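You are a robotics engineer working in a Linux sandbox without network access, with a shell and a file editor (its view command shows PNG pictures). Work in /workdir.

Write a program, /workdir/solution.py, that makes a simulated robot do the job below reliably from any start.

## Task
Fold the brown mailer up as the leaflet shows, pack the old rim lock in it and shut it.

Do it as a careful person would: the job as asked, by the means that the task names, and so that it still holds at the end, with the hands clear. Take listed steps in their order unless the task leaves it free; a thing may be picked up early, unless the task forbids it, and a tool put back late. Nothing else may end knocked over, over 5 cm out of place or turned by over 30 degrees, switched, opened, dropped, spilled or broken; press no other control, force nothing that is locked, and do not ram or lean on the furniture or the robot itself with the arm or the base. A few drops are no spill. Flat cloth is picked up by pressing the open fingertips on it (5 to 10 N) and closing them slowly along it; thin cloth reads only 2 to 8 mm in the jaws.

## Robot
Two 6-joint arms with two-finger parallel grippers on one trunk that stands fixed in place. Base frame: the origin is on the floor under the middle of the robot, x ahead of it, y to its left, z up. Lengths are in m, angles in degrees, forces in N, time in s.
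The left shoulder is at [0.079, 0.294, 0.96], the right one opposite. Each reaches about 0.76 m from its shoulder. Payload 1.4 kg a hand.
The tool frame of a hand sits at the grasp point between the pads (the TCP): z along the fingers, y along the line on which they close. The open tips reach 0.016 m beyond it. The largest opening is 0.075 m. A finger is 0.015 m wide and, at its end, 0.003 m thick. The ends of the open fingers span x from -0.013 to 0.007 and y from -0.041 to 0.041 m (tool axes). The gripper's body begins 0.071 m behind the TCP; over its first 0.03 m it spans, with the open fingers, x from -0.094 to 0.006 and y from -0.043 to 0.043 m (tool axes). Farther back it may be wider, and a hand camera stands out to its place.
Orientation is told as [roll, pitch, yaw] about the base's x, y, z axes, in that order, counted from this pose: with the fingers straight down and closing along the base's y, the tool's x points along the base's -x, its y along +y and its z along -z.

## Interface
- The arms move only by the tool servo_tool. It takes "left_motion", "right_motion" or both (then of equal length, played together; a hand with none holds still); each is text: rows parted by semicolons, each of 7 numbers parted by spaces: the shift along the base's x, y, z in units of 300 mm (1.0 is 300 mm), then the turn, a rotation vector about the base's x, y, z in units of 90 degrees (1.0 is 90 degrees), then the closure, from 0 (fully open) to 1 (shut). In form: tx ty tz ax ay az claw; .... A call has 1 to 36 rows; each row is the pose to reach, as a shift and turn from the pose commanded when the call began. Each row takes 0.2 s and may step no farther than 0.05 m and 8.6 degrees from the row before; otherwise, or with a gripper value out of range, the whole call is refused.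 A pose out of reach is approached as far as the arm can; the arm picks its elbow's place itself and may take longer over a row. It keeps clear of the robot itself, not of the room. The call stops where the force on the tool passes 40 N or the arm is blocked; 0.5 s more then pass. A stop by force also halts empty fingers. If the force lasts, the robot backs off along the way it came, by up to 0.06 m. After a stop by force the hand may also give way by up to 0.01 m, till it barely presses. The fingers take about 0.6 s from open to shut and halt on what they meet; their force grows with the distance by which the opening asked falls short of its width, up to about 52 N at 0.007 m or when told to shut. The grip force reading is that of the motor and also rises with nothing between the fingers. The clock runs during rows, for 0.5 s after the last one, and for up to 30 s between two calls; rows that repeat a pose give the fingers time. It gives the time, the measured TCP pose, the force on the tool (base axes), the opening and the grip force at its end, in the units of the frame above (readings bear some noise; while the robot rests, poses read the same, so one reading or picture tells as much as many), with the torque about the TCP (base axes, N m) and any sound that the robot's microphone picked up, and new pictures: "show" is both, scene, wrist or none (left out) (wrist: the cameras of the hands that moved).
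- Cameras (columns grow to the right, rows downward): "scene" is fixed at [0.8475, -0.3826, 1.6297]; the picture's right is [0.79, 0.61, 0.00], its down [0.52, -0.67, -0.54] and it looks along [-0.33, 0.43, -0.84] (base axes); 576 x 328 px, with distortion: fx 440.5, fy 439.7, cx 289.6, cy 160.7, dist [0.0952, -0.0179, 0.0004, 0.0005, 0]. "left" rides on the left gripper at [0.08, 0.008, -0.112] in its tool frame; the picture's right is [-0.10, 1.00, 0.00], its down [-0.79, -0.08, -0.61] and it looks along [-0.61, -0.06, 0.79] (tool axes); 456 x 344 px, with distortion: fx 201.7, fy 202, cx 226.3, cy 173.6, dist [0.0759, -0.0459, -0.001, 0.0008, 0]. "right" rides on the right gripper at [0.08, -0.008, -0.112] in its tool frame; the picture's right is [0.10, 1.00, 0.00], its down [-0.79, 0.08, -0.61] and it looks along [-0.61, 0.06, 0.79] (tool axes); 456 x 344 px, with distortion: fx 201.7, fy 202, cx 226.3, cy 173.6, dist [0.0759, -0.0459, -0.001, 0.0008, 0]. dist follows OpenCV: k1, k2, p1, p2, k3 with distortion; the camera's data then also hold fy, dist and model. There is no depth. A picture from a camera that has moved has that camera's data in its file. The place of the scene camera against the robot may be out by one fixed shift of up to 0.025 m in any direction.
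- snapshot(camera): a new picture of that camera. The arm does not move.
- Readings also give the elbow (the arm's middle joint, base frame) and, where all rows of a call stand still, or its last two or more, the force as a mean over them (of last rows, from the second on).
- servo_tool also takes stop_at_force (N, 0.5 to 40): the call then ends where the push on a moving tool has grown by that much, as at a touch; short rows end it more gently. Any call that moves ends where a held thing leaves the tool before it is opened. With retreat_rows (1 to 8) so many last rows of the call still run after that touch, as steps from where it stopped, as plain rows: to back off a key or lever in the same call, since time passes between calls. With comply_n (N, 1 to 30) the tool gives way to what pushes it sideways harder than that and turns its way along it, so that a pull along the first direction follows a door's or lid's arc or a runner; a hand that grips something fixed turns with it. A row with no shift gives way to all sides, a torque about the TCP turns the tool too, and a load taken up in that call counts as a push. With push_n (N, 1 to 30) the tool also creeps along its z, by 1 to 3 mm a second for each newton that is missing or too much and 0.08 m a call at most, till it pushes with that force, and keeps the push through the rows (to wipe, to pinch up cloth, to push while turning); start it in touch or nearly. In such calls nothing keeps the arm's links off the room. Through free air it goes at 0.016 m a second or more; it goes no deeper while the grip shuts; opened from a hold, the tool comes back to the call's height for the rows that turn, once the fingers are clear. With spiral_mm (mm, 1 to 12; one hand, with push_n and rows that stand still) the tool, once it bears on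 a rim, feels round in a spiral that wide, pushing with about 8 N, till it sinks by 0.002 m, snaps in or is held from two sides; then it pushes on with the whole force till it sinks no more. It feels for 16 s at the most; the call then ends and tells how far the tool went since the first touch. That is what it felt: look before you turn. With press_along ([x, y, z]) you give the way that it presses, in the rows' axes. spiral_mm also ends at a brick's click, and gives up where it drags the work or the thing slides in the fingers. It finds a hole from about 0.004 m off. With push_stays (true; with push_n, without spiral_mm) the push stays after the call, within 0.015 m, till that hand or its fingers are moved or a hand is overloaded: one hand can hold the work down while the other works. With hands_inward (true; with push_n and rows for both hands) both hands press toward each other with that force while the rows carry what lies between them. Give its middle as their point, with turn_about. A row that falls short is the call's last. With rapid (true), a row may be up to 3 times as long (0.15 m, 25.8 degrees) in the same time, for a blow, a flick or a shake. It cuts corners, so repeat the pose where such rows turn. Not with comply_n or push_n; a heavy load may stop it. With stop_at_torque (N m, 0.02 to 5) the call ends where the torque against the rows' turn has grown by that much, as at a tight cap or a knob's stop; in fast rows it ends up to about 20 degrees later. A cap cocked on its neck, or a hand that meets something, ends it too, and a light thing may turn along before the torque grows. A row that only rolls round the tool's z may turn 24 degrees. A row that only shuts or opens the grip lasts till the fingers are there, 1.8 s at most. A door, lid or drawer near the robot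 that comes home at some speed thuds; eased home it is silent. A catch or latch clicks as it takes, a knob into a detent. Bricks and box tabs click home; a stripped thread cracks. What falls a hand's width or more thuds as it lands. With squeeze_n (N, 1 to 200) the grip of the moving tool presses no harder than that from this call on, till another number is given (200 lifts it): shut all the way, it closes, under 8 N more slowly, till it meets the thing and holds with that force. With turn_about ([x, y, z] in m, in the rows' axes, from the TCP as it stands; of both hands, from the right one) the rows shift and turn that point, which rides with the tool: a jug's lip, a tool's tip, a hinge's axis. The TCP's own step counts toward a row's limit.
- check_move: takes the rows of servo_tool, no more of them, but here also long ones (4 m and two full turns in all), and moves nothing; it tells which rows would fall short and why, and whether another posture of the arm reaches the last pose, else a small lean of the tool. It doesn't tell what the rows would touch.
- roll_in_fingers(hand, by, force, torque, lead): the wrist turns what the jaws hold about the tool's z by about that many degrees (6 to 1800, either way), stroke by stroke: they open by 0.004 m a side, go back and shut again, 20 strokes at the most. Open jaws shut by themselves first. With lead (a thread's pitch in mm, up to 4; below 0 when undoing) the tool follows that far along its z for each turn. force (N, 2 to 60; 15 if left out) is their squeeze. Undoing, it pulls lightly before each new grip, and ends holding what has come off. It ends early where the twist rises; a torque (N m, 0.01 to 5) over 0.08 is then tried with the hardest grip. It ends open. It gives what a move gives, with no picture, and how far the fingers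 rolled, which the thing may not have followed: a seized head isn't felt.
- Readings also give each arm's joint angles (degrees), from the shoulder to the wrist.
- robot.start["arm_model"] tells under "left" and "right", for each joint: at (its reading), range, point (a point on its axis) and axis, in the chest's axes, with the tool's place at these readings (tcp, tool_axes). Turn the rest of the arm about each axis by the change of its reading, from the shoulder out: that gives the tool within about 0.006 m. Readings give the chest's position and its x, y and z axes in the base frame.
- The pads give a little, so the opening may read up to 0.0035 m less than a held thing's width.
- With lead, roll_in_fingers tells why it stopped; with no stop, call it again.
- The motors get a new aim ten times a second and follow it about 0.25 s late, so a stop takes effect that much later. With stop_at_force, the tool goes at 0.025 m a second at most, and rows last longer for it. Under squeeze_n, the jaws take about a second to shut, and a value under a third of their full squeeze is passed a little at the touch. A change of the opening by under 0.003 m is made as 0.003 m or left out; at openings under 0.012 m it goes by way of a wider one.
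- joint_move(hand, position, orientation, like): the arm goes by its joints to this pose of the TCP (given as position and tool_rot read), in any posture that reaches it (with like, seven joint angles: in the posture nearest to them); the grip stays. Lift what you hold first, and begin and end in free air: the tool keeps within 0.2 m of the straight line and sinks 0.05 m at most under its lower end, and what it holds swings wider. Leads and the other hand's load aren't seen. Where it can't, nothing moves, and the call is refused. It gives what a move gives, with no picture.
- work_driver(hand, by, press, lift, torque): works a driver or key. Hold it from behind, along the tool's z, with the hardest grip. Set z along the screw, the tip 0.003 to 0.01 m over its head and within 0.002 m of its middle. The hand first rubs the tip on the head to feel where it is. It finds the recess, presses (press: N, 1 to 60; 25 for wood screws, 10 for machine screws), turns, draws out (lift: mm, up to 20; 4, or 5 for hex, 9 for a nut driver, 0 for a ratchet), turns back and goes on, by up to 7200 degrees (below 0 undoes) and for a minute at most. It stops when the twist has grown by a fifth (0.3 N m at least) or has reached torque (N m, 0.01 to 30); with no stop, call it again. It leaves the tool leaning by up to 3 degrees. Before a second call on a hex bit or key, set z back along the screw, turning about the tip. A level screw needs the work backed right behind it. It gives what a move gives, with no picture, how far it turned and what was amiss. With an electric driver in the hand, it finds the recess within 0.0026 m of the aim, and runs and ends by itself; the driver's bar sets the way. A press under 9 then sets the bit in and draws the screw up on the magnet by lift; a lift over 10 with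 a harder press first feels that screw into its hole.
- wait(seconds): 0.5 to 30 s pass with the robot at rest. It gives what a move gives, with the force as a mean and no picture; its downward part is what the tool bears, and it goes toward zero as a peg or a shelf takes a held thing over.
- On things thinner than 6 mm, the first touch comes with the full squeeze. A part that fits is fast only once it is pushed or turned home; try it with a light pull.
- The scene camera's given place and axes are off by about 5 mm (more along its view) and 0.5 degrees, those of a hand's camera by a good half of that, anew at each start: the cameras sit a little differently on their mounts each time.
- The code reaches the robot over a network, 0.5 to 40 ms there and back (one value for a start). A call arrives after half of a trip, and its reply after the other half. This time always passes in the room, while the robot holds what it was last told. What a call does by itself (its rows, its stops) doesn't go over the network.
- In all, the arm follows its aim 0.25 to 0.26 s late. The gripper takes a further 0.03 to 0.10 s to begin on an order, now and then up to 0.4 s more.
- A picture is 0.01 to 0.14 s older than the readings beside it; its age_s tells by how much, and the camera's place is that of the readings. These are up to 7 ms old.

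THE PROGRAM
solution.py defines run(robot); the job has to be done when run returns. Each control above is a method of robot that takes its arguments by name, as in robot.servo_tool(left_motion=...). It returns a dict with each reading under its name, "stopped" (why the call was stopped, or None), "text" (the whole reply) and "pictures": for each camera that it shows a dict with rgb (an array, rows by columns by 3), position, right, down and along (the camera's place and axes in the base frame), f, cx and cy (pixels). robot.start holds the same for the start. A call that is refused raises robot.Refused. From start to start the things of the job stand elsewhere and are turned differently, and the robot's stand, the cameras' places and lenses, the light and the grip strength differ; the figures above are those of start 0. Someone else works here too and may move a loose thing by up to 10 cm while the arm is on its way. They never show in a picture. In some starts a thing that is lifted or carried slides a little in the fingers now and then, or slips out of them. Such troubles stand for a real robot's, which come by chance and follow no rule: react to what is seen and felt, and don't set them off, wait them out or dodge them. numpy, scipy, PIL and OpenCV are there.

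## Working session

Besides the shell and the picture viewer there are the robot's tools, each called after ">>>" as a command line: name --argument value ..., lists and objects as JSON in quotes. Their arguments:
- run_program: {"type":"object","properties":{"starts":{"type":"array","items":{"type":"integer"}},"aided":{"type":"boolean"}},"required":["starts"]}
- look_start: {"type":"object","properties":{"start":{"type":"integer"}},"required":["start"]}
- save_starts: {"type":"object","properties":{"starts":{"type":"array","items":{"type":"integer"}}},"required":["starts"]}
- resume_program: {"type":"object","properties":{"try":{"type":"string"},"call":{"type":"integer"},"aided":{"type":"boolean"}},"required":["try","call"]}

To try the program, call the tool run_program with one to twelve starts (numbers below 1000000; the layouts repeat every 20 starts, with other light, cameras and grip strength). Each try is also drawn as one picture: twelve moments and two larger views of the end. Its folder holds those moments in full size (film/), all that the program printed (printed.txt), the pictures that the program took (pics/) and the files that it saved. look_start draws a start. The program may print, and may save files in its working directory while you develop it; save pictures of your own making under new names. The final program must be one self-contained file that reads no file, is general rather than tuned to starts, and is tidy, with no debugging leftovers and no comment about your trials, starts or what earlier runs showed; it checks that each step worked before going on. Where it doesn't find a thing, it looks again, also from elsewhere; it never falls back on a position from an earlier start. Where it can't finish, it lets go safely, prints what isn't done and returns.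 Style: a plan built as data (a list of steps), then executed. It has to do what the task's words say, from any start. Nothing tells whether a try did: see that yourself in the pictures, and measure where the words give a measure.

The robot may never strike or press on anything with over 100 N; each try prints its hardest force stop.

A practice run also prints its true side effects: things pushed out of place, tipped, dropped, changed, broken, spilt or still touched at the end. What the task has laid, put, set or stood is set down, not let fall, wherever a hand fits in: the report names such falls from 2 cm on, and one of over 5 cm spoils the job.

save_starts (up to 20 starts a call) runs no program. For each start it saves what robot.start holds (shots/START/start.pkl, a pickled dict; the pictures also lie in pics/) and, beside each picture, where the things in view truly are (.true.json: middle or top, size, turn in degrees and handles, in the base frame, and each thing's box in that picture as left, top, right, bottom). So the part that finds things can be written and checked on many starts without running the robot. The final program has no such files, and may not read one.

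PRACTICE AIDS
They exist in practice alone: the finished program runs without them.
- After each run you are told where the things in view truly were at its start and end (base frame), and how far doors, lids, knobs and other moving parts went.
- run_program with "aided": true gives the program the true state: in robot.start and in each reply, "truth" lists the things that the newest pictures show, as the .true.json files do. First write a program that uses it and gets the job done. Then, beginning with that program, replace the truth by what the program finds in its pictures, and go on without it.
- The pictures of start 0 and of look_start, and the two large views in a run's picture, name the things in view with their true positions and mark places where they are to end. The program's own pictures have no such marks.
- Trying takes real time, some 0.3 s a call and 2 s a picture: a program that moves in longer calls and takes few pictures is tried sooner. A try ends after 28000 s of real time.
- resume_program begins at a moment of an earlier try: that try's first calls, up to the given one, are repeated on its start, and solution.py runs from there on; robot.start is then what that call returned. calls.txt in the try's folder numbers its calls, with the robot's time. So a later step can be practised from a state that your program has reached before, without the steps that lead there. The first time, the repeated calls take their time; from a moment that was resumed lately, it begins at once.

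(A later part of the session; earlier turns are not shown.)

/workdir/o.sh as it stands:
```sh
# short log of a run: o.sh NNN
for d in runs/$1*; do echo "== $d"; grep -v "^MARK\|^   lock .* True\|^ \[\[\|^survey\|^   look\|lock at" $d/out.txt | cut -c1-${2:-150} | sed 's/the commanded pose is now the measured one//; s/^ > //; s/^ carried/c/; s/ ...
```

View /workdir/runs/096_start73/looks/0158.jpg

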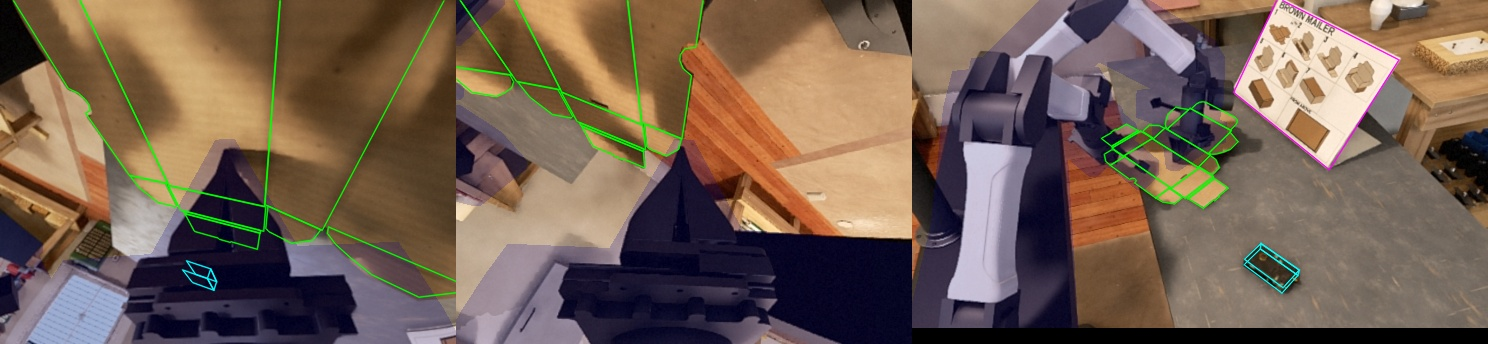

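>>> run_program --starts '[28,81,72,60,110,114,115,117]' --aided true

```text
start 28: the program ran to its end; ended at 1100 s after 764 calls; force stops 0; side effects: none; picture: runs/097_start28/film.png
truly, at the start (base frame, m): brown mailer middle [0.247, 0.28, 0.741], turned -25.0 degrees; old rim lock middle [0.545, 0.376, 0.75], turned -109.0 degrees; brown mailer inside top [0.248, 0.284, 0.743], turned -25.0 degrees; brown mailer back wall middle [0.278, 0.347, 0.741], turned to -0.0 degrees (shut 90.0, open 0.0); brown mailer left back ear middle [0.182, 0.391, 0.741], turned to 0.0 degrees (shut 90.0, open 0.0); brown mailer lid middle [0.309, 0.412, 0.741], turned to -0.0 degrees (shut 90.0, open 0.0); brown mailer left outer wall middle [0.145, 0.328, 0.741], turned to -0.0 degrees (shut 90.0, open 0.0); brown mailer left lid wing middle [0.224, 0.453, 0.741], turned to 0.0 degrees (shut 90.0, open 0.0); brown mailer left wall top middle [0.12, 0.34, 0.741], turned to -0.0 degrees (shut 90.0, open 0.0); brown mailer front wall middle [0.216, 0.214, 0.741], turned to 0.0 degrees (shut 90.0, open 0.0); brown mailer left inner wall middle [0.096, 0.351, 0.741], turned to 0.0 degrees (shut 90.0, open 0.0); brown mailer right back ear middle [0.373, 0.3, 0.741], turned to 0.0 degrees (shut 90.0, open 0.0); brown mailer left front ear middle [0.12, 0.26, 0.741], turned to -0.0 degrees (shut 90.0, open 0.0); brown mailer tuck flap middle [0.338, 0.473, 0.741], turned to -0.0 degrees (shut 90.0, open 0.0); brown mailer right lid wing middle [0.394, 0.373, 0.741], turned to 0.0 degrees (shut 90.0, open 0.0); brown mailer right outer wall middle [0.349, 0.232, 0.741], turned to -0.0 degrees (shut 90.0, open 0.0)
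truly, at the end (base frame, m): brown mailer middle [0.341, 0.307, 0.741], turned 174.0 degrees; brown mailer inside top [0.34, 0.303, 0.743], turned 174.0 degrees; brown mailer right wall top middle [0.256, 0.316, 0.789], turned to 93.6 degrees (shut 90.0, open 0.0); brown mailer right lid wing middle [0.264, 0.315, 0.77], turned to 88.6 degrees (shut 90.0, open 0.0); brown mailer right outer wall middle [0.253, 0.316, 0.766], turned to 89.4 degrees (shut 90.0, open 0.0); brown mailer right inner wall middle [0.26, 0.316, 0.766], turned to 85.5 degrees (shut 90.0, open 0.0); brown mailer lid middle [0.341, 0.306, 0.787], turned to 91.5 degrees (shut 90.0, open 0.0); brown mailer front wall middle [0.346, 0.356, 0.765], turned to 89.2 degrees (shut 90.0, open 0.0); brown mailer tuck flap middle [0.346, 0.353, 0.764], turned to 87.9 degrees (shut 90.0, open 0.0); brown mailer back wall middle [0.335, 0.258, 0.766], turned to 91.3 degrees (shut 90.0, open 0.0); brown mailer left wall top middle [0.425, 0.297, 0.789], turned to 90.1 degrees (shut 90.0, open 0.0); brown mailer left lid wing middle [0.418, 0.297, 0.77], turned to 88.6 degrees (shut 90.0, open 0.0); brown mailer left inner wall middle [0.422, 0.297, 0.766], turned to 89.1 degrees (shut 90.0, open 0.0); brown mailer left outer wall middle [0.429, 0.297, 0.766], turned to 89.4 degrees (shut 90.0, open 0.0); mailer leaflet middle [0.389, 0.668, 0.873], turned -18.0 degrees
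truly, parts that move: brown mailer back wall turns from 90 (shut) to 0 (open) degrees: -0 at the start, -0 to 160.5 on the way, 91.3 at the end; brown mailer left back ear turns from 90 (shut) to 0 (open) degrees: 0 at the start, -78 to 150.4 on the way, 89.4 at the end; brown mailer lid turns from 90 (shut) to 0 (open) degrees: -0 at the start, -47.8 to 91.5 on the way, 91.5 at the end; brown mailer left outer wall turns from 90 (shut) to 0 (open) degrees: -0 at the start, -0 to 90.4 on the way, 89.4 at the end; brown mailer left lid wing turns from 90 (shut) to 0 (open) degrees: 0 at the start, -0.5 to 148.8 on the way, 88.6 at the end; brown mailer left wall top turns from 90 (shut) to 0 (open) degrees: -0 at the start, -1.1 to 91.6 on the way, 90.1 at the end; brown mailer front wall turns from 90 (shut) to 0 (open) degrees: 0 at the start, 0 to 112.5 on the way, 89.2 at the end; brown mailer left inner wall turns from 90 (shut) to 0 (open) degrees: 0 at the start, -1.1 to 111.8 on the way, 89.1 at the end

start 81: the program ran to its end; ended at 1029 s after 688 calls; force stops 0; side effects: none; picture: runs/097_start81/film.png
truly, at the start (base frame, m): brown mailer middle [0.336, 0.317, 0.741], turned -9.0 degrees; old rim lock middle [0.599, 0.351, 0.75], turned -3.0 degrees; brown mailer inside top [0.336, 0.321, 0.743], turned -9.0 degrees; brown mailer left lid wing middle [0.265, 0.476, 0.741], turned to 0.0 degrees (shut 90.0, open 0.0); brown mailer lid middle [0.358, 0.461, 0.741], turned to -0.0 degrees (shut 90.0, open 0.0); brown mailer back wall middle [0.347, 0.39, 0.741], turned to -0.0 degrees (shut 90.0, open 0.0); brown mailer left back ear middle [0.242, 0.405, 0.741], turned to 0.0 degrees (shut 90.0, open 0.0); brown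 mailer tuck flap middle [0.368, 0.529, 0.741], turned to -0.0 degrees (shut 90.0, open 0.0); mailer leaflet middle [0.368, 0.658, 0.873], turned -4.0 degrees; brown mailer right lid wing middle [0.451, 0.448, 0.741], turned to 0.0 degrees (shut 90.0, open 0.0); brown mailer left outer wall middle [0.225, 0.334, 0.741], turned to -0.0 degrees (shut 90.0, open 0.0); brown mailer left wall top middle [0.198, 0.338, 0.741], turned to -0.0 degrees (shut 90.0, open 0.0); brown mailer right back ear middle [0.451, 0.373, 0.741], turned to 0.0 degrees (shut 90.0, open 0.0); brown mailer left inner wall middle [0.171, 0.342, 0.741], turned to 0.0 degrees (shut 90.0, open 0.0); brown mailer right outer wall middle [0.447, 0.301, 0.741], turned to -0.0 degrees (shut 90.0, open 0.0); brown mailer front wall middle [0.325, 0.245, 0.741], turned to 0.0 degrees (shut 90.0, open 0.0)
truly, at the end (base frame, m): brown mailer inside top [0.343, 0.284, 0.743], turned 8.0 degrees; brown mailer left wall top middle [0.259, 0.267, 0.789], turned to 90.5 degrees (shut 90.0, open 0.0); brown mailer lid middle [0.344, 0.28, 0.787], turned to 91.5 degrees (shut 90.0, open 0.0); brown mailer left inner wall middle [0.263, 0.268, 0.766], turned to 88.7 degrees (shut 90.0, open 0.0); brown mailer left outer wall middle [0.256, 0.267, 0.766], turned to 89.4 degrees (shut 90.0, open 0.0); brown mailer back wall middle [0.337, 0.328, 0.766], turned to 91.3 degrees (shut 90.0, open 0.0); brown mailer right wall top middle [0.428, 0.292, 0.79], turned to 87.9 degrees (shut 90.0, open 0.0); brown mailer front wall middle [0.351, 0.23, 0.765], turned to 89.2 degrees (shut 90.0, open 0.0); brown mailer right inner wall middle [0.424, 0.291, 0.766], turned to 91.3 degrees (shut 90.0, open 0.0); brown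 mailer right outer wall middle [0.431, 0.292, 0.766], turned to 89.4 degrees (shut 90.0, open 0.0); mailer leaflet middle [0.368, 0.658, 0.873], turned -4.0 degrees
truly, parts that move: brown mailer left lid wing turns from 90 (shut) to 0 (open) degrees: 0 at the start, -1.2 to 152.6 on the way, 89.6 at the end; brown mailer lid turns from 90 (shut) to 0 (open) degrees: -0 at the start, -44.2 to 91.5 on the way, 91.5 at the end; brown mailer back wall turns from 90 (shut) to 0 (open) degrees: -0 at the start, -0 to 160.7 on the way, 91.3 at the end; brown mailer left back ear turns from 90 (shut) to 0 (open) degrees: 0 at the start, -78.9 to 168.1 on the way, 89.4 at the end; brown mailer tuck flap turns from 90 (shut) to 0 (open) degrees: -0 at the start, -0 to 116.8 on the way, 87.9 at the end; brown mailer right lid wing turns from 90 (shut) to 0 (open) degrees: 0 at the start, 0 to 150.3 on the way, 88.6 at the end; brown mailer left outer wall turns from 90 (shut) to 0 (open) degrees: -0 at the start, -7.6 to 90.4 on the way, 89.4 at the end; brown mailer left wall top turns from 90 (shut) to 0 (open) degrees: -0 at the start, -1 to 96.5 on the way, 90.5 at the end
fold the left back ear in: the card did not give way

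start 72: the program ran to its end; ended at 1250 s after 771 calls; force stops 0; side effects: none; picture: runs/097_start72/film.png
truly, at the start (base frame, m): brown mailer middle [0.264, 0.129, 0.741], turned -11.0 degrees; old rim lock middle [0.513, -0.032, 0.75], turned -102.0 degrees; brown mailer inside top [0.264, 0.133, 0.743], turned -11.0 degrees; brown mailer lid middle [0.29, 0.272, 0.741], turned to -0.0 degrees (shut 90.0, open 0.0); brown mailer back wall middle [0.277, 0.202, 0.741], turned to -0.0 degrees (shut 90.0, open 0.0); brown mailer right lid wing middle [0.383, 0.256, 0.741], turned to 0.0 degrees (shut 90.0, open 0.0); brown mailer tuck flap middle [0.303, 0.339, 0.741], turned to -0.0 degrees (shut 90.0, open 0.0); brown mailer right back ear middle [0.381, 0.181, 0.741], turned to 0.0 degrees (shut 90.0, open 0.0); brown mailer left lid wing middle [0.198, 0.291, 0.741], turned to 0.0 degrees (shut 90.0, open 0.0); brown mailer left back ear middle [0.173, 0.22, 0.741], turned to 0.0 degrees (shut 90.0, open 0.0); brown mailer right outer wall middle [0.374, 0.109, 0.741], turned to -0.0 degrees (shut 90.0, open 0.0); mailer leaflet middle [0.506, 0.391, 0.873], turned -33.0 degrees; brown mailer right wall top middle [0.401, 0.104, 0.741], turned to 0.0 degrees (shut 90.0, open 0.0); brown mailer left outer wall middle [0.153, 0.15, 0.741], turned to -0.0 degrees (shut 90.0, open 0.0); brown mailer right inner wall middle [0.427, 0.099, 0.741], turned to 0.0 degrees (shut 90.0, open 0.0); brown mailer left wall top middle [0.126, 0.155, 0.741], turned to -0.0 degrees (shut 90.0, open 0.0)
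truly, at the end (base frame, m): brown mailer middle [0.472, 0.069, 0.741], turned -48.0 degrees; old rim lock middle [0.466, 0.055, 0.753], turned -50.0 degrees; brown mailer inside top [0.475, 0.071, 0.743], turned -48.0 degrees; brown mailer tuck flap middle [0.466, 0.062, 0.89], turned to -16.7 degrees (shut 90.0, open 0.0); brown mailer left lid wing middle [0.425, 0.133, 0.821], turned to 81.8 degrees (shut 90.0, open 0.0); brown mailer lid middle [0.489, 0.084, 0.83], turned to 31.5 degrees (shut 90.0, open 0.0); brown mailer left wall top middle [0.415, 0.132, 0.789], turned to 94.4 degrees (shut 90.0, open 0.0); brown mailer left outer wall middle [0.413, 0.134, 0.766], turned to 89.4 degrees (shut 90.0, open 0.0); brown mailer left inner wall middle [0.417, 0.129, 0.766], turned to 84.7 degrees (shut 90.0, open 0.0); brown mailer back wall middle [0.508, 0.102, 0.766], turned to 91.2 degrees (shut 90.0, open 0.0); brown mailer right lid wing middle [0.549, 0.012, 0.828], turned to 15.7 degrees (shut 90.0, open 0.0); brown mailer front wall middle [0.435, 0.035, 0.765], turned to 89.6 degrees (shut 90.0, open 0.0); brown mailer right wall top middle [0.53, 0.006, 0.789], turned to 94.4 degrees (shut 90.0, open 0.0); mailer leaflet middle [0.506, 0.391, 0.873], turned -33.0 degrees; brown mailer right inner wall middle [0.527, 0.008, 0.766], turned to 84.8 degrees (shut 90.0, open 0.0); brown mailer right outer wall middle [0.532, 0.003, 0.766], turned to 89.4 degrees (shut 90.0, open 0.0)
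truly, parts that move: brown mailer lid turns from 90 (shut) to 0 (open) degrees: -0 at the start, -36.6 to 58.7 on the way, 31.5 at the end; brown mailer back wall turns from 90 (shut) to 0 (open) degrees: -0 at the start, -0 to 157.8 on the way, 91.2 at the end; brown mailer right lid wing turns from 90 (shut) to 0 (open) degrees: 0 at the start, -2.1 to 59.8 on the way, 15.7 at the end; brown mailer tuck flap turns from 90 (shut) to 0 (open) degrees: -0 at the start, -33.5 to 17.7 on the way, -16.7 at the end; brown mailer right back ear turns from 90 (shut) to 0 (open) degrees: 0 at the start, -68.9 to 142.6 on the way, 89.4 at the end; brown mailer left lid wing turns from 90 (shut) to 0 (open) degrees: 0 at the start, 0 to 138.6 on the way, 81.8 at the end; brown mailer left back ear turns from 90 (shut) to 0 (open) degrees: 0 at the start, -68.9 to 157.6 on the way, 89.4 at the end; brown mailer right outer wall turns from 90 (shut) to 0 (open) degrees: -0 at the start, -0 to 90.1 on the way, 89.4 at the end
fold the right wing in: the mailer is not where it was
fold the right wing in: the fingers missed the card
fold the right wing in: the fingers missed the card
fold the right wing in: the fingers missed the card

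start 60: the program ran to its end; ended at 1149 s after 778 calls; force stops 0; side effects: none; picture: runs/097_start60/film.png
truly, at the start (base frame, m): brown mailer middle [0.443, 0.029, 0.741], turned -53.0 degrees; old rim lock middle [0.684, -0.074, 0.75], turned -79.0 degrees; brown mailer inside top [0.447, 0.031, 0.743], turned -53.0 degrees; brown mailer left inner wall middle [0.344, 0.162, 0.741], turned to 0.0 degrees (shut 90.0, open 0.0); brown mailer left wall top middle [0.36, 0.14, 0.741], turned to -0.0 degrees (shut 90.0, open 0.0); brown mailer left front ear middle [0.322, 0.07, 0.741], turned to -0.0 degrees (shut 90.0, open 0.0); brown mailer left outer wall middle [0.376, 0.119, 0.741], turned to -0.0 degrees (shut 90.0, open 0.0); brown mailer left back ear middle [0.438, 0.157, 0.741], turned to 0.0 degrees (shut 90.0, open 0.0); brown mailer front wall middle [0.385, -0.015, 0.741], turned to 0.0 degrees (shut 90.0, open 0.0); brown mailer right front ear middle [0.449, -0.1, 0.741], turned to -0.0 degrees (shut 90.0, open 0.0); brown mailer back wall middle [0.502, 0.073, 0.741], turned to -0.0 degrees (shut 90.0, open 0.0); brown mailer left lid wing middle [0.504, 0.192, 0.741], turned to 0.0 degrees (shut 90.0, open 0.0); brown mailer lid middle [0.56, 0.116, 0.741], turned to -0.0 degrees (shut 90.0, open 0.0); brown mailer right outer wall middle [0.511, -0.062, 0.741], turned to -0.0 degrees (shut 90.0, open 0.0); brown mailer right wall top middle [0.527, -0.083, 0.741], turned to 0.0 degrees (shut 90.0, open 0.0); brown mailer right inner wall middle [0.543, -0.105, 0.741], turned to 0.0 degrees (shut 90.0, open 0.0)
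truly, at the end (base frame, m): brown mailer middle [0.38, 0.201, 0.741], turned 155.0 degrees; brown mailer inside top [0.379, 0.198, 0.743], turned 155.0 degrees; brown mailer right wall top middle [0.303, 0.238, 0.789], turned to 93.8 degrees (shut 90.0, open 0.0); brown mailer right lid wing middle [0.311, 0.234, 0.77], turned to 89.4 degrees (shut 90.0, open 0.0); brown mailer lid middle [0.38, 0.201, 0.787], turned to 91.5 degrees (shut 90.0, open 0.0); brown mailer right outer wall middle [0.3, 0.239, 0.766], turned to 89.4 degrees (shut 90.0, open 0.0); brown mailer right inner wall middle [0.307, 0.236, 0.766], turned to 85.4 degrees (shut 90.0, open 0.0); brown mailer front wall middle [0.402, 0.246, 0.765], turned to 89.2 degrees (shut 90.0, open 0.0); brown mailer tuck flap middle [0.4, 0.244, 0.764], turned to 88.0 degrees (shut 90.0, open 0.0); brown mailer back wall middle [0.36, 0.157, 0.766], turned to 91.4 degrees (shut 90.0, open 0.0); brown mailer left wall top middle [0.458, 0.165, 0.789], turned to 93.8 degrees (shut 90.0, open 0.0); brown mailer left lid wing middle [0.45, 0.168, 0.77], turned to 88.6 degrees (shut 90.0, open 0.0); brown mailer left inner wall middle [0.454, 0.166, 0.766], turned to 85.3 degrees (shut 90.0, open 0.0); brown mailer left outer wall middle [0.461, 0.163, 0.766], turned to 89.4 degrees (shut 90.0, open 0.0)
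truly, parts that move: brown mailer left inner wall turns from 90 (shut) to 0 (open) degrees: 0 at the start, 0 to 111.2 on the way, 85.3 at the end; brown mailer left wall top turns from 90 (shut) to 0 (open) degrees: -0 at the start, -0 to 93.9 on the way, 93.8 at the end; brown mailer left front ear turns from 90 (shut) to 0 (open) degrees: -0 at the start, -0 to 155.6 on the way, 89.4 at the end; brown mailer left outer wall turns from 90 (shut) to 0 (open) degrees: -0 at the start, -0 to 90 on the way, 89.4 at the end; brown mailer left back ear turns from 90 (shut) to 0 (open) degrees: 0 at the start, -77.4 to 153.3 on the way, 89.4 at the end; brown mailer front wall turns from 90 (shut) to 0 (open) degrees: 0 at the start, 0 to 128.7 on the way, 89.2 at the end; brown mailer right front ear turns from 90 (shut) to 0 (open) degrees: -0 at the start, -0 to 154.6 on the way, 89.4 at the end; brown mailer back wall turns from 90 (shut) to 0 (open) degrees: -0 at the start, -0 to 160.3 on the way, 91.4 at the end

start 110: the program ran to its end; ended at 1160 s after 764 calls; force stops 0; side effects: none; picture: runs/097_start110/film.png
truly, at the start (base frame, m): brown mailer middle [0.361, 0.056, 0.741], turned -31.0 degrees; old rim lock middle [0.535, -0.128, 0.75], turned 63.0 degrees; brown mailer inside top [0.363, 0.059, 0.743], turned -31.0 degrees; brown mailer right front ear middle [0.416, -0.06, 0.741], turned to -0.0 degrees (shut 90.0, open 0.0); brown mailer left back ear middle [0.307, 0.172, 0.741], turned to 0.0 degrees (shut 90.0, open 0.0); brown mailer left outer wall middle [0.265, 0.113, 0.741], turned to -0.0 degrees (shut 90.0, open 0.0); brown mailer left wall top middle [0.241, 0.127, 0.741], turned to -0.0 degrees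 (shut 90.0, open 0.0); brown mailer back wall middle [0.399, 0.119, 0.741], turned to -0.0 degrees (shut 90.0, open 0.0); brown mailer left inner wall middle [0.218, 0.141, 0.741], turned to 0.0 degrees (shut 90.0, open 0.0); brown mailer front wall middle [0.324, -0.007, 0.741], turned to 0.0 degrees (shut 90.0, open 0.0); brown mailer left front ear middle [0.233, 0.048, 0.741], turned to -0.0 degrees (shut 90.0, open 0.0); brown mailer left lid wing middle [0.355, 0.23, 0.741], turned to 0.0 degrees (shut 90.0, open 0.0); brown mailer lid middle [0.436, 0.181, 0.741], turned to -0.0 degrees (shut 90.0, open 0.0); brown mailer right outer wall middle [0.458, -0.002, 0.741], turned to -0.0 degrees (shut 90.0, open 0.0); brown mailer right wall top middle [0.482, -0.016, 0.741], turned to 0.0 degrees (shut 90.0, open 0.0); brown mailer right inner wall middle [0.504, -0.029, 0.741], turned to 0.0 degrees (shut 90.0, open 0.0)
truly, at the end (base frame, m): brown mailer middle [0.397, 0.02, 0.741], turned -139.0 degrees; brown mailer inside top [0.4, 0.017, 0.743], turned -139.0 degrees; brown mailer right wall top middle [0.333, -0.035, 0.79], turned to 87.7 degrees (shut 90.0, open 0.0); brown mailer right outer wall middle [0.33, -0.037, 0.766], turned to 89.4 degrees (shut 90.0, open 0.0); brown mailer right lid wing middle [0.339, -0.03, 0.77], turned to 88.6 degrees (shut 90.0, open 0.0); brown mailer right inner wall middle [0.336, -0.033, 0.766], turned to 91.5 degrees (shut 90.0, open 0.0); brown mailer lid middle [0.398, 0.02, 0.787], turned to 91.4 degrees (shut 90.0, open 0.0); brown mailer back wall middle [0.429, -0.017, 0.766], turned to 91.5 degrees (shut 90.0, open 0.0); brown mailer left wall top middle [0.462, 0.076, 0.789], turned to 93.7 degrees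 (shut 90.0, open 0.0); brown mailer front wall middle [0.365, 0.058, 0.765], turned to 89.1 degrees (shut 90.0, open 0.0); brown mailer tuck flap middle [0.367, 0.056, 0.764], turned to 88.1 degrees (shut 90.0, open 0.0); brown mailer left inner wall middle [0.459, 0.074, 0.766], turned to 85.4 degrees (shut 90.0, open 0.0); mailer leaflet middle [0.513, 0.375, 0.873], turned -41.0 degrees
truly, parts that move: brown mailer right front ear turns from 90 (shut) to 0 (open) degrees: -0 at the start, -0 to 158 on the way, 89.4 at the end; brown mailer left back ear turns from 90 (shut) to 0 (open) degrees: 0 at the start, -76.3 to 162.3 on the way, 89.4 at the end; brown mailer left outer wall turns from 90 (shut) to 0 (open) degrees: -0 at the start, -5.4 to 90.5 on the way, 89.4 at the end; brown mailer left wall top turns from 90 (shut) to 0 (open) degrees: -0 at the start, -1.4 to 95.9 on the way, 93.7 at the end; brown mailer back wall turns from 90 (shut) to 0 (open) degrees: -0 at the start, -0 to 160 on the way, 91.5 at the end; brown mailer left inner wall turns from 90 (shut) to 0 (open) degrees: 0 at the start, 0 to 111.2 on the way, 85.4 at the end; brown mailer front wall turns from 90 (shut) to 0 (open) degrees: 0 at the start, 0 to 106.2 on the way, 89.1 at the end; brown mailer left front ear turns from 90 (shut) to 0 (open) degrees: -0 at the start, -0 to 154.3 on the way, 89.4 at the end

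start 114: the program ran to its end; ended at 1421 s after 909 calls; force stops 0; side effects: none; picture: runs/097_start114/film.png
truly, at the start (base frame, m): brown mailer middle [0.35, 0.228, 0.741], turned -24.0 degrees; old rim lock middle [0.609, -0.003, 0.75], turned -24.0 degrees; brown mailer inside top [0.351, 0.232, 0.743], turned -24.0 degrees; brown mailer left outer wall middle [0.247, 0.274, 0.741], turned to -0.0 degrees (shut 90.0, open 0.0); brown mailer left back ear middle [0.282, 0.338, 0.741], turned to 0.0 degrees (shut 90.0, open 0.0); brown mailer left wall top middle [0.222, 0.286, 0.741], turned to -0.0 degrees (shut 90.0, open 0.0); brown mailer left inner wall middle [0.198, 0.296, 0.741], turned to 0.0 degrees (shut 90.0, open 0.0); brown mailer left front ear middle [0.223, 0.206, 0.741], turned to -0.0 degrees (shut 90.0, open 0.0); brown mailer back wall middle [0.38, 0.296, 0.741], turned to -0.0 degrees (shut 90.0, open 0.0); brown mailer front wall middle [0.32, 0.162, 0.741], turned to 0.0 degrees (shut 90.0, open 0.0); brown mailer left lid wing middle [0.324, 0.4, 0.741], turned to 0.0 degrees (shut 90.0, open 0.0); brown mailer lid middle [0.409, 0.361, 0.741], turned to -0.0 degrees (shut 90.0, open 0.0); brown mailer right outer wall middle [0.452, 0.182, 0.741], turned to -0.0 degrees (shut 90.0, open 0.0); brown mailer right back ear middle [0.476, 0.251, 0.741], turned to 0.0 degrees (shut 90.0, open 0.0); brown mailer right front ear middle [0.417, 0.119, 0.741], turned to -0.0 degrees (shut 90.0, open 0.0); brown mailer tuck flap middle [0.437, 0.423, 0.741], turned to -0.0 degrees (shut 90.0, open 0.0)
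truly, at the end (base frame, m): brown mailer middle [0.283, 0.257, 0.741], turned 51.0 degrees; old rim lock middle [0.265, 0.266, 0.753], turned 51.0 degrees; brown mailer inside top [0.28, 0.26, 0.743], turned 51.0 degrees; brown mailer tuck flap middle [0.319, 0.228, 0.857], turned to -4.7 degrees (shut 90.0, open 0.0); brown mailer lid middle [0.276, 0.263, 0.817], turned to 54.5 degrees (shut 90.0, open 0.0); brown mailer left lid wing middle [0.235, 0.196, 0.803], turned to 87.3 degrees (shut 90.0, open 0.0); brown mailer left wall top middle [0.229, 0.191, 0.789], turned to 93.3 degrees (shut 90.0, open 0.0); brown mailer back wall middle [0.245, 0.288, 0.766], turned to 91.0 degrees (shut 90.0, open 0.0); brown mailer left inner wall middle [0.232, 0.194, 0.766], turned to 85.8 degrees (shut 90.0, open 0.0); brown mailer left outer wall middle [0.227, 0.188, 0.766], turned to 89.4 degrees (shut 90.0, open 0.0); brown mailer right lid wing middle [0.332, 0.316, 0.803], turned to 91.5 degrees (shut 90.0, open 0.0); brown mailer front wall middle [0.322, 0.226, 0.765], turned to 89.3 degrees (shut 90.0, open 0.0); brown mailer right inner wall middle [0.335, 0.32, 0.767], turned to 93.6 degrees (shut 90.0, open 0.0); brown mailer right outer wall middle [0.339, 0.326, 0.766], turned to 89.4 degrees (shut 90.0, open 0.0)
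truly, parts that move: brown mailer left outer wall turns from 90 (shut) to 0 (open) degrees: -0 at the start, -4.2 to 90.3 on the way, 89.4 at the end; brown mailer left back ear turns from 90 (shut) to 0 (open) degrees: 0 at the start, -78.8 to 163.1 on the way, 89.4 at the end; brown mailer left wall top turns from 90 (shut) to 0 (open) degrees: -0 at the start, -0 to 98.1 on the way, 93.3 at the end; brown mailer left inner wall turns from 90 (shut) to 0 (open) degrees: 0 at the start, 0 to 111.4 on the way, 85.8 at the end; brown mailer left front ear turns from 90 (shut) to 0 (open) degrees: -0 at the start, -0 to 154.7 on the way, 89.4 at the end; brown mailer back wall turns from 90 (shut) to 0 (open) degrees: -0 at the start, -0 to 160.8 on the way, 91 at the end; brown mailer front wall turns from 90 (shut) to 0 (open) degrees: 0 at the start, 0 to 123 on the way, 89.3 at the end; brown mailer left lid wing turns from 90 (shut) to 0 (open) degrees: 0 at the start, -0.4 to 147.3 on the way, 87.3 at the end
shut the lid: the lid did not follow
fold the tuck flap: the fingers missed the card
fold the tuck flap: the fingers missed the card
fold the tuck flap: the mailer has moved
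fold the tuck flap: the fingers missed the card

start 115: the program ran to its end; ended at 902 s after 597 calls; force stops 0; side effects: none; picture: runs/097_start115/film.png
truly, at the start (base frame, m): brown mailer middle [0.252, 0.246, 0.741], turned -14.0 degrees; old rim lock middle [0.59, 0.274, 0.75], turned -154.0 degrees; brown mailer inside top [0.253, 0.25, 0.743], turned -14.0 degrees; brown mailer right front ear middle [0.337, 0.15, 0.741], turned to -0.0 degrees (shut 90.0, open 0.0); brown mailer front wall middle [0.234, 0.175, 0.741], turned to 0.0 degrees (shut 90.0, open 0.0); brown mailer lid middle [0.288, 0.387, 0.741], turned to -0.0 degrees (shut 90.0, open 0.0); brown mailer tuck flap middle [0.305, 0.453, 0.741], turned to -0.0 degrees (shut 90.0, open 0.0); brown mailer back wall middle [0.27, 0.317, 0.741], turned to -0.0 degrees (shut 90.0, open 0.0); brown mailer left lid wing middle [0.197, 0.411, 0.741], turned to 0.0 degrees (shut 90.0, open 0.0); brown mailer right lid wing middle [0.379, 0.365, 0.741], turned to 0.0 degrees (shut 90.0, open 0.0); brown mailer left back ear middle [0.167, 0.342, 0.741], turned to 0.0 degrees (shut 90.0, open 0.0); brown mailer right outer wall middle [0.361, 0.218, 0.741], turned to -0.0 degrees (shut 90.0, open 0.0); brown mailer right wall top middle [0.388, 0.212, 0.741], turned to 0.0 degrees (shut 90.0, open 0.0); brown mailer right back ear middle [0.373, 0.29, 0.741], turned to 0.0 degrees (shut 90.0, open 0.0); mailer leaflet middle [0.364, 0.633, 0.873], turned -19.0 degrees; brown mailer left front ear middle [0.131, 0.202, 0.741], turned to -0.0 degrees (shut 90.0, open 0.0)
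truly, at the end (base frame, m): brown mailer inside top [0.314, 0.239, 0.743], turned 159.0 degrees; brown mailer right wall top middle [0.236, 0.274, 0.789], turned to 92.7 degrees (shut 90.0, open 0.0); brown mailer lid middle [0.316, 0.242, 0.787], turned to 91.5 degrees (shut 90.0, open 0.0); brown mailer right inner wall middle [0.24, 0.272, 0.766], turned to 86.4 degrees (shut 90.0, open 0.0); brown mailer right outer wall middle [0.233, 0.275, 0.766], turned to 89.4 degrees (shut 90.0, open 0.0); brown mailer back wall middle [0.298, 0.197, 0.766], turned to 91.3 degrees (shut 90.0, open 0.0); brown mailer left wall top middle [0.395, 0.212, 0.79], turned to 88.2 degrees (shut 90.0, open 0.0); brown mailer front wall middle [0.334, 0.289, 0.765], turned to 89.2 degrees (shut 90.0, open 0.0); brown mailer tuck flap middle [0.333, 0.286, 0.764], turned to 87.9 degrees (shut 90.0, open 0.0); brown mailer left inner wall middle [0.392, 0.213, 0.766], turned to 90.9 degrees (shut 90.0, open 0.0); brown mailer left outer wall middle [0.398, 0.211, 0.766], turned to 89.4 degrees (shut 90.0, open 0.0); mailer leaflet middle [0.364, 0.633, 0.873], turned -19.0 degrees
truly, parts that move: brown mailer right front ear turns from 90 (shut) to 0 (open) degrees: -0 at the start, -0 to 150.5 on the way, 89.4 at the end; brown mailer front wall turns from 90 (shut) to 0 (open) degrees: 0 at the start, 0 to 109.3 on the way, 89.2 at the end; brown mailer lid turns from 90 (shut) to 0 (open) degrees: -0 at the start, -41.9 to 91.5 on the way, 91.5 at the end; brown mailer tuck flap turns from 90 (shut) to 0 (open) degrees: -0 at the start, -0.3 to 115.6 on the way, 87.9 at the end; brown mailer back wall turns from 90 (shut) to 0 (open) degrees: -0 at the start, -0 to 160.9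 on the way, 91.3 at the end; brown mailer left lid wing turns from 90 (shut) to 0 (open) degrees: 0 at the start, -0.1 to 151 on the way, 88.8 at the end; brown mailer right lid wing turns from 90 (shut) to 0 (open) degrees: 0 at the start, 0 to 149.6 on the way, 88.6 at the end; brown mailer left back ear turns from 90 (shut) to 0 (open) degrees: 0 at the start, -78.9 to 145.3 on the way, 89.4 at the end

start 117: the program ran to its end; ended at 965 s after 638 calls; force stops 0; side effects: none; picture: runs/097_start117/film.png
truly, at the start (base frame, m): brown mailer middle [0.337, 0.133, 0.741], turned -30.0 degrees; old rim lock middle [0.524, 0.013, 0.75], turned -128.0 degrees; brown mailer inside top [0.339, 0.137, 0.743], turned -30.0 degrees; brown mailer left back ear middle [0.28, 0.248, 0.741], turned to 0.0 degrees (shut 90.0, open 0.0); brown mailer front wall middle [0.301, 0.07, 0.741], turned to 0.0 degrees (shut 90.0, open 0.0); brown mailer left lid wing middle [0.327, 0.307, 0.741], turned to 0.0 degrees (shut 90.0, open 0.0); brown mailer right front ear middle [0.394, 0.018, 0.741], turned to -0.0 degrees (shut 90.0, open 0.0); brown mailer back wall middle [0.373, 0.197, 0.741], turned to -0.0 degrees (shut 90.0, open 0.0); brown mailer left outer wall middle [0.239, 0.189, 0.741], turned to -0.0 degrees (shut 90.0, open 0.0); brown mailer left wall top middle [0.215, 0.202, 0.741], turned to -0.0 degrees (shut 90.0, open 0.0); brown mailer lid middle [0.409, 0.26, 0.741], turned to -0.0 degrees (shut 90.0, open 0.0); brown mailer left inner wall middle [0.192, 0.215, 0.741], turned to 0.0 degrees (shut 90.0, open 0.0); brown mailer left front ear middle [0.209, 0.123, 0.741], turned to -0.0 degrees (shut 90.0, open 0.0);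 brown mailer tuck flap middle [0.442, 0.319, 0.741], turned to -0.0 degrees (shut 90.0, open 0.0); brown mailer right outer wall middle [0.435, 0.078, 0.741], turned to -0.0 degrees (shut 90.0, open 0.0); brown mailer right wall top middle [0.459, 0.064, 0.741], turned to 0.0 degrees (shut 90.0, open 0.0)
truly, at the end (base frame, m): brown mailer middle [0.401, 0.207, 0.741], turned 65.0 degrees; brown mailer inside top [0.397, 0.208, 0.743], turned 65.0 degrees; brown mailer right wall top middle [0.437, 0.284, 0.789], turned to 94.1 degrees (shut 90.0, open 0.0); brown mailer lid middle [0.401, 0.207, 0.787], turned to 91.4 degrees (shut 90.0, open 0.0); brown mailer right lid wing middle [0.434, 0.277, 0.77], turned to 88.6 degrees (shut 90.0, open 0.0); brown mailer right inner wall middle [0.436, 0.28, 0.766], turned to 85.1 degrees (shut 90.0, open 0.0); brown mailer right outer wall middle [0.439, 0.287, 0.766], turned to 89.4 degrees (shut 90.0, open 0.0); brown mailer back wall middle [0.357, 0.228, 0.766], turned to 91.4 degrees (shut 90.0, open 0.0); brown mailer tuck flap middle [0.444, 0.187, 0.764], turned to 88.0 degrees (shut 90.0, open 0.0); brown mailer front wall middle [0.446, 0.185, 0.765], turned to 89.1 degrees (shut 90.0, open 0.0); brown mailer left wall top middle [0.365, 0.13, 0.789], turned to 93.0 degrees (shut 90.0, open 0.0); brown mailer left lid wing middle [0.368, 0.137, 0.77], turned to 88.6 degrees (shut 90.0, open 0.0); brown mailer left inner wall middle [0.366, 0.133, 0.766], turned to 86.2 degrees (shut 90.0, open 0.0); brown mailer left outer wall middle [0.363, 0.127, 0.766], turned to 89.4 degrees (shut 90.0, open 0.0); mailer leaflet middle [0.679, 0.428, 0.873], turned -50.0 degrees
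truly, parts that move: brown mailer left back ear turns from 90 (shut) to 0 (open) degrees: 0 at the start, -78.9 to 154.7 on the way, 89.4 at the end; brown mailer front wall turns from 90 (shut) to 0 (open) degrees: 0 at the start, -0.9 to 116.8 on the way, 89.1 at the end; brown mailer left lid wing turns from 90 (shut) to 0 (open) degrees: 0 at the start, -0.5 to 148.2 on the way, 88.6 at the end; brown mailer right front ear turns from 90 (shut) to 0 (open) degrees: -0 at the start, -0 to 153.1 on the way, 89.4 at the end; brown mailer back wall turns from 90 (shut) to 0 (open) degrees: -0 at the start, -0 to 161 on the way, 91.4 at the end; brown mailer left outer wall turns from 90 (shut) to 0 (open) degrees: -0 at the start, -0 to 90.1 on the way, 89.4 at the end; brown mailer left wall top turns from 90 (shut) to 0 (open) degrees: -0 at the start, -0 to 93.1 on the way, 93 at the end; brown mailer lid turns from 90 (shut) to 0 (open) degrees: -0 at the start, -44.2 to 91.4 on the way, 91.4 at the end
```

```bash
cd /workdir; cat /tmp/kall.txt | cut -c1-260; bash o.sh 097_start72 170; bash o.sh 097_start114 170
```

```text
roll the left side wall over: the side wall is not between the fingers
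0 [lr4 44 -3 -31] 1r23 2r22 [r9 49 4 29] 3l25 4l14 [l15 44 17 -91] 4r25 4r25 4l25 5l25 LETGO | t296 cpu48 
roll the left side wall over: the side wall is not between the fingers
1 [l4 34 22 -9] 1r25 2r25 3l14 [l10 41 27 -84] 4r25 4r25 4l25 4l23 5r15 LETGO | t274 cpu20 
roll the left side wall over: the side wall is not between the fingers
2 [lr7 32 20 -7] [l1 32 18 -7] 1r25 2r25 3l20 [l10 34 25 -97] 4l25 4r14 [r2 34 23 -112] 4l25 [r5 39 20 -82] 4r25 5l17 LETGO | t332 cpu75 
roll the left side wall over: the side wall is not between the fingers
3 [l5 34 -8 -16] 1r22 2r21 3l15 [l13 44 2 -91] 4r25 4l25 4r25 4l22 5r25 LETGO | t282 cpu84 
roll the left side wall over: the side wall is not between the fingers
4 [lr2 31 9 -25] [lr2 31 8 -43] [l6 29 -4 -43] [l4 34 -10 -43] 1r24 2r22 [r8 31 -0 2] 3l25 [r16 39 -13 122] 4r25 4r24 4l16 [r25 41 7 -88] 4r25 5r24 LETGO | t395 cpu259 
roll the left side wall over: the side wall is not between the fingers
5 [l8 31 -5 -9] 1r24 2r23 3l25 [r13 31 -0 126] 4r25 4r21 [r19 43 10 -84] 4r25 4r25 5r25 LETGO | t292 cpu85 
roll the left side wall over: the side wall is not between the fingers
6 [l4 39 1 -20] 1r25 2r25 3l25 [l8 44 4 -95] 4l25 4l25 4r25 4r18 5r25 LETGO | t272 cpu42 
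roll the left side wall over: the side wall is not between the fingers
7 [lr4 32 4 -57] [lr4 32 -3 -49] [lr3 32 -8 -34] 1r25 2r25 3l17 [r28 39 -11 116] 4r25 4l20 4r15 [r5 39 -6 71] 4l25 [l25 42 -3 -94] 5l25 LETGO | t386 cpu80 
roll the left side wall over: the side wall is not between the fingers
8 [lr1 26 28 -25] !m-8 !m-8 !m-8 [l4 31 23 -25] 1r25 2r25 [l5 38 23 5] 3l18 [l9 38 26 -85] 4r24 4r22 4l19 4l18 5r12 LETGO | t319 cpu70 
roll the left side wall over: the side wall is not between the fingers
9 [l4 35 24 46] [lr2 35 22 29] [lr2 35 21 11] [l3 37 16 11] 1r25 2r25 3l16 [l12 40 21 -94] 4r25 4l25 4r25 4l25 5l21 LETGO | t342 cpu70 
roll the left side wall over: the side wall is not between the fingers
10 [lr3 34 3 -16] [l4 30 -6 -16] [lr2 30 -8 -31] 1r21 2r21 3l19 [l9 35 -3 -106] 4l25 4l16 [l8 40 9 -91] 4r25 4r13 5r16 LETGO | t338 cpu69 
roll the left side wall over: the side wall is not between the fingers
11 [lr5 39 -7 -30] 1r19 2r19 3l24 [l7 44 -4 -90] 4l25 4r25 4r25 4l25 5l25 LETGO | t291 cpu53 
break the back crease: the lock may be in the way
roll the left side wall over: the side wall is not between the fingers
12 [lr3 28 10 -22] [lr2 28 10 -40] LETGO ASIDE[   0.6   -0.2 -162. ] [l6 31 -3 -40] [l4 34 -10 -40] 1r21 2r21 3l15 [r10 44 -3 -85] 4l25 4r25 4r25 4l14 5r25 LETGO | t365 cpu292 
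roll the left side wall over: the side wall is not between the fingers
13 [lr2 47 18 -87] [lr2 47 17 -68] [lr3 47 15 -47] [l5 37 12 -47] 1r19 2r14 3l21 [l5 42 12 -92] 4l25 4r25 4r25 4l25 5l25 LETGO | t350 cpu165 
roll the left side wall over: the side wall is not between the fingers
14 [l5 35 10 -24] [l2 35 5 -24] 1r23 2r22 3l24 [l9 45 3 -84] 4r25 4l25 4r25 4l14 5r25 LETGO | t286 cpu53 
roll the left side wall over: the side wall is not between the fingers
15 [l6 33 17 -14] 1r25 2r25 3l19 [l11 40 20 -89] 4r25 4l25 4r25 4l25 5r23 LETGO | t282 cpu45 
roll the left side wall over: the side wall is not between the fingers
16 [lr6 34 6 -47] 1r9 [lr2 31 5 -34] 2r19 3l22 [l11 44 5 -94] 4l25 4l25 4r23 4r13 5l24 LETGO | t312 cpu46 
break the back crease: the lock may be in the way
roll the left side wall over: the side wall is not between the fingers
17 [lr2 32 13 -15] LETGO ASIDE[   0.7   -0.1 -168. ] [lr3 34 11 -29] [lr5 36 5 -44] [lr4 39 -0 -29] 1r25 2r25 3l25 [l10 44 10 -89] 4l25 4r25 4r25 4l21 5l25 LETGO | t377 cpu150 
roll the left side wall over: the side wall is not between the fingers
18 [lr1 32 2 -58] [lr1 32 2 -43] [lr2 32 2 -25] [lr4 32 -6 -10] 1r19 2r18 3l22 [r12 35 -1 125] 4r25 4r25 [r14 42 2 -85] 4r25 4r24 5r25 LETGO | t373 cpu50 
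roll the left side wall over: the side wall is not between the fingers
19 [l7 36 -9 -44] [l1 36 -12 -44] 1r24 2r24 [l11 36 1 -134] 3r25 4l18 [l11 43 -12 -89] 4l25 4r25 4r20 5r25 LETGO | t313 cpu54 
== runs/097_start72
c left(0 160 3)+right(120 0 3) 1 to(250 130 -24) miss(18 -6 -5); c left(0 160 3)+right(120 0 3) 2 to(257 119 -45) miss(13 -11 -4); c left(0 160 3)+right(120 0 3) 8 to(283 2 -44) miss(16 -12 -1); c left(0 160 3)+right(120 0 3) 3 to(288 -57 -29) miss(13 1 0); crease: right m13 3/3; c left(0 0 3) 1 to(295 -77 -27) miss(12 -1 -1); front wall: right m19 3/3; back wall: left m25 6/26; c left(25 -54 15) 10 to(326 2 -114) miss(21 4 0); left front ear: left m25 1/4; left back ear: left m25 3/4; c left(-25 -54 15) 9 to(380 -89 -67) miss(19 -7 -2); right front ear: right m25 0/9; right back ear: right m25 3/0; right wall: right m25 0/10; 480 click; c left(-25 -54 15) 9 to(389 21 -101) miss(9 -1 -2); left wall: left m15 3/13; 534 click; c left(-45 -54 15) 4 to(303 28 -116) miss(11 0 -1); pack the lock: right m25 5/4; seat (12 -1 12)0; left wing: left m25 5/3; seat (11 -1 12)0; c left(-45 -50 31) 6 to(352 28 -56) miss(26 -6 -2); right wing: right m25 3/0; seat (10 -6 12)0; right wing: right m25 5/0; TROUBLE 712 the mailer is not where it was; seat (8 -20 12)0; TROUBLE 732 the fingers missed the card; seat (9 -19 12)1; TROUBLE 749 the fingers missed the card; seat (7 -17 12)-1; TROUBLE 766 the fingers missed the card; END t1250 real2612 ['right wing in', 'fold the tuck flap'] li32 tu-17 lw82 rw16; 
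== runs/097_start114
c left(0 160 3)+right(120 0 3) 4 to(325 164 -35) miss(4 4 -1); c left(0 0 3) 5 to(328 38 -37) miss(8 10 3); crease: right m21 3/3; front wall: right m16 3/3; back wall: left m23 18/26; back wall: left m18 0/24; c left(25 -54 15) 14 to(438 4 -85) miss(6 13 1); right front ear: right m25 1/0; left back ear: left m25 3/4; right back ear: right m25 3/0; right back ear: right m25 5/0; left back ear: left m12 5/4; c left(25 -54 15) 4 to(446 60 -99) miss(-1 8 1); left front ear: left m25 0/12; left wall: left m25 0/13; 561 click; right wall: right m20 4/10; 595 click; c left(25 -54 15) 10 to(391 238 -83) miss(-8 2 1); pack the lock: left m22 8/8; seat (3 2 12)2; right wing: right m25 3/1; seat (3 0 12)2; c left(25 -50 31) 11 to(384 208 67) miss(0 6 1); left wing: right m25 0/3; tuck flap: right m21 3/0; seat (3 0 12)2; shut the lid: right m13 3/None; TROUBLE 820 the lid did not follow; seat (2 1 12)1; tuck flap: right m25 3/0; TROUBLE 860 the fingers missed the card; TROUBLE 876 the fingers missed the card; TROUBLE 888 the mailer has moved; TROUBLE 904 the fingers missed the card; END t1421 real2970 ['tuck flap', 'shut the lid'] li54 tu-5; 
```

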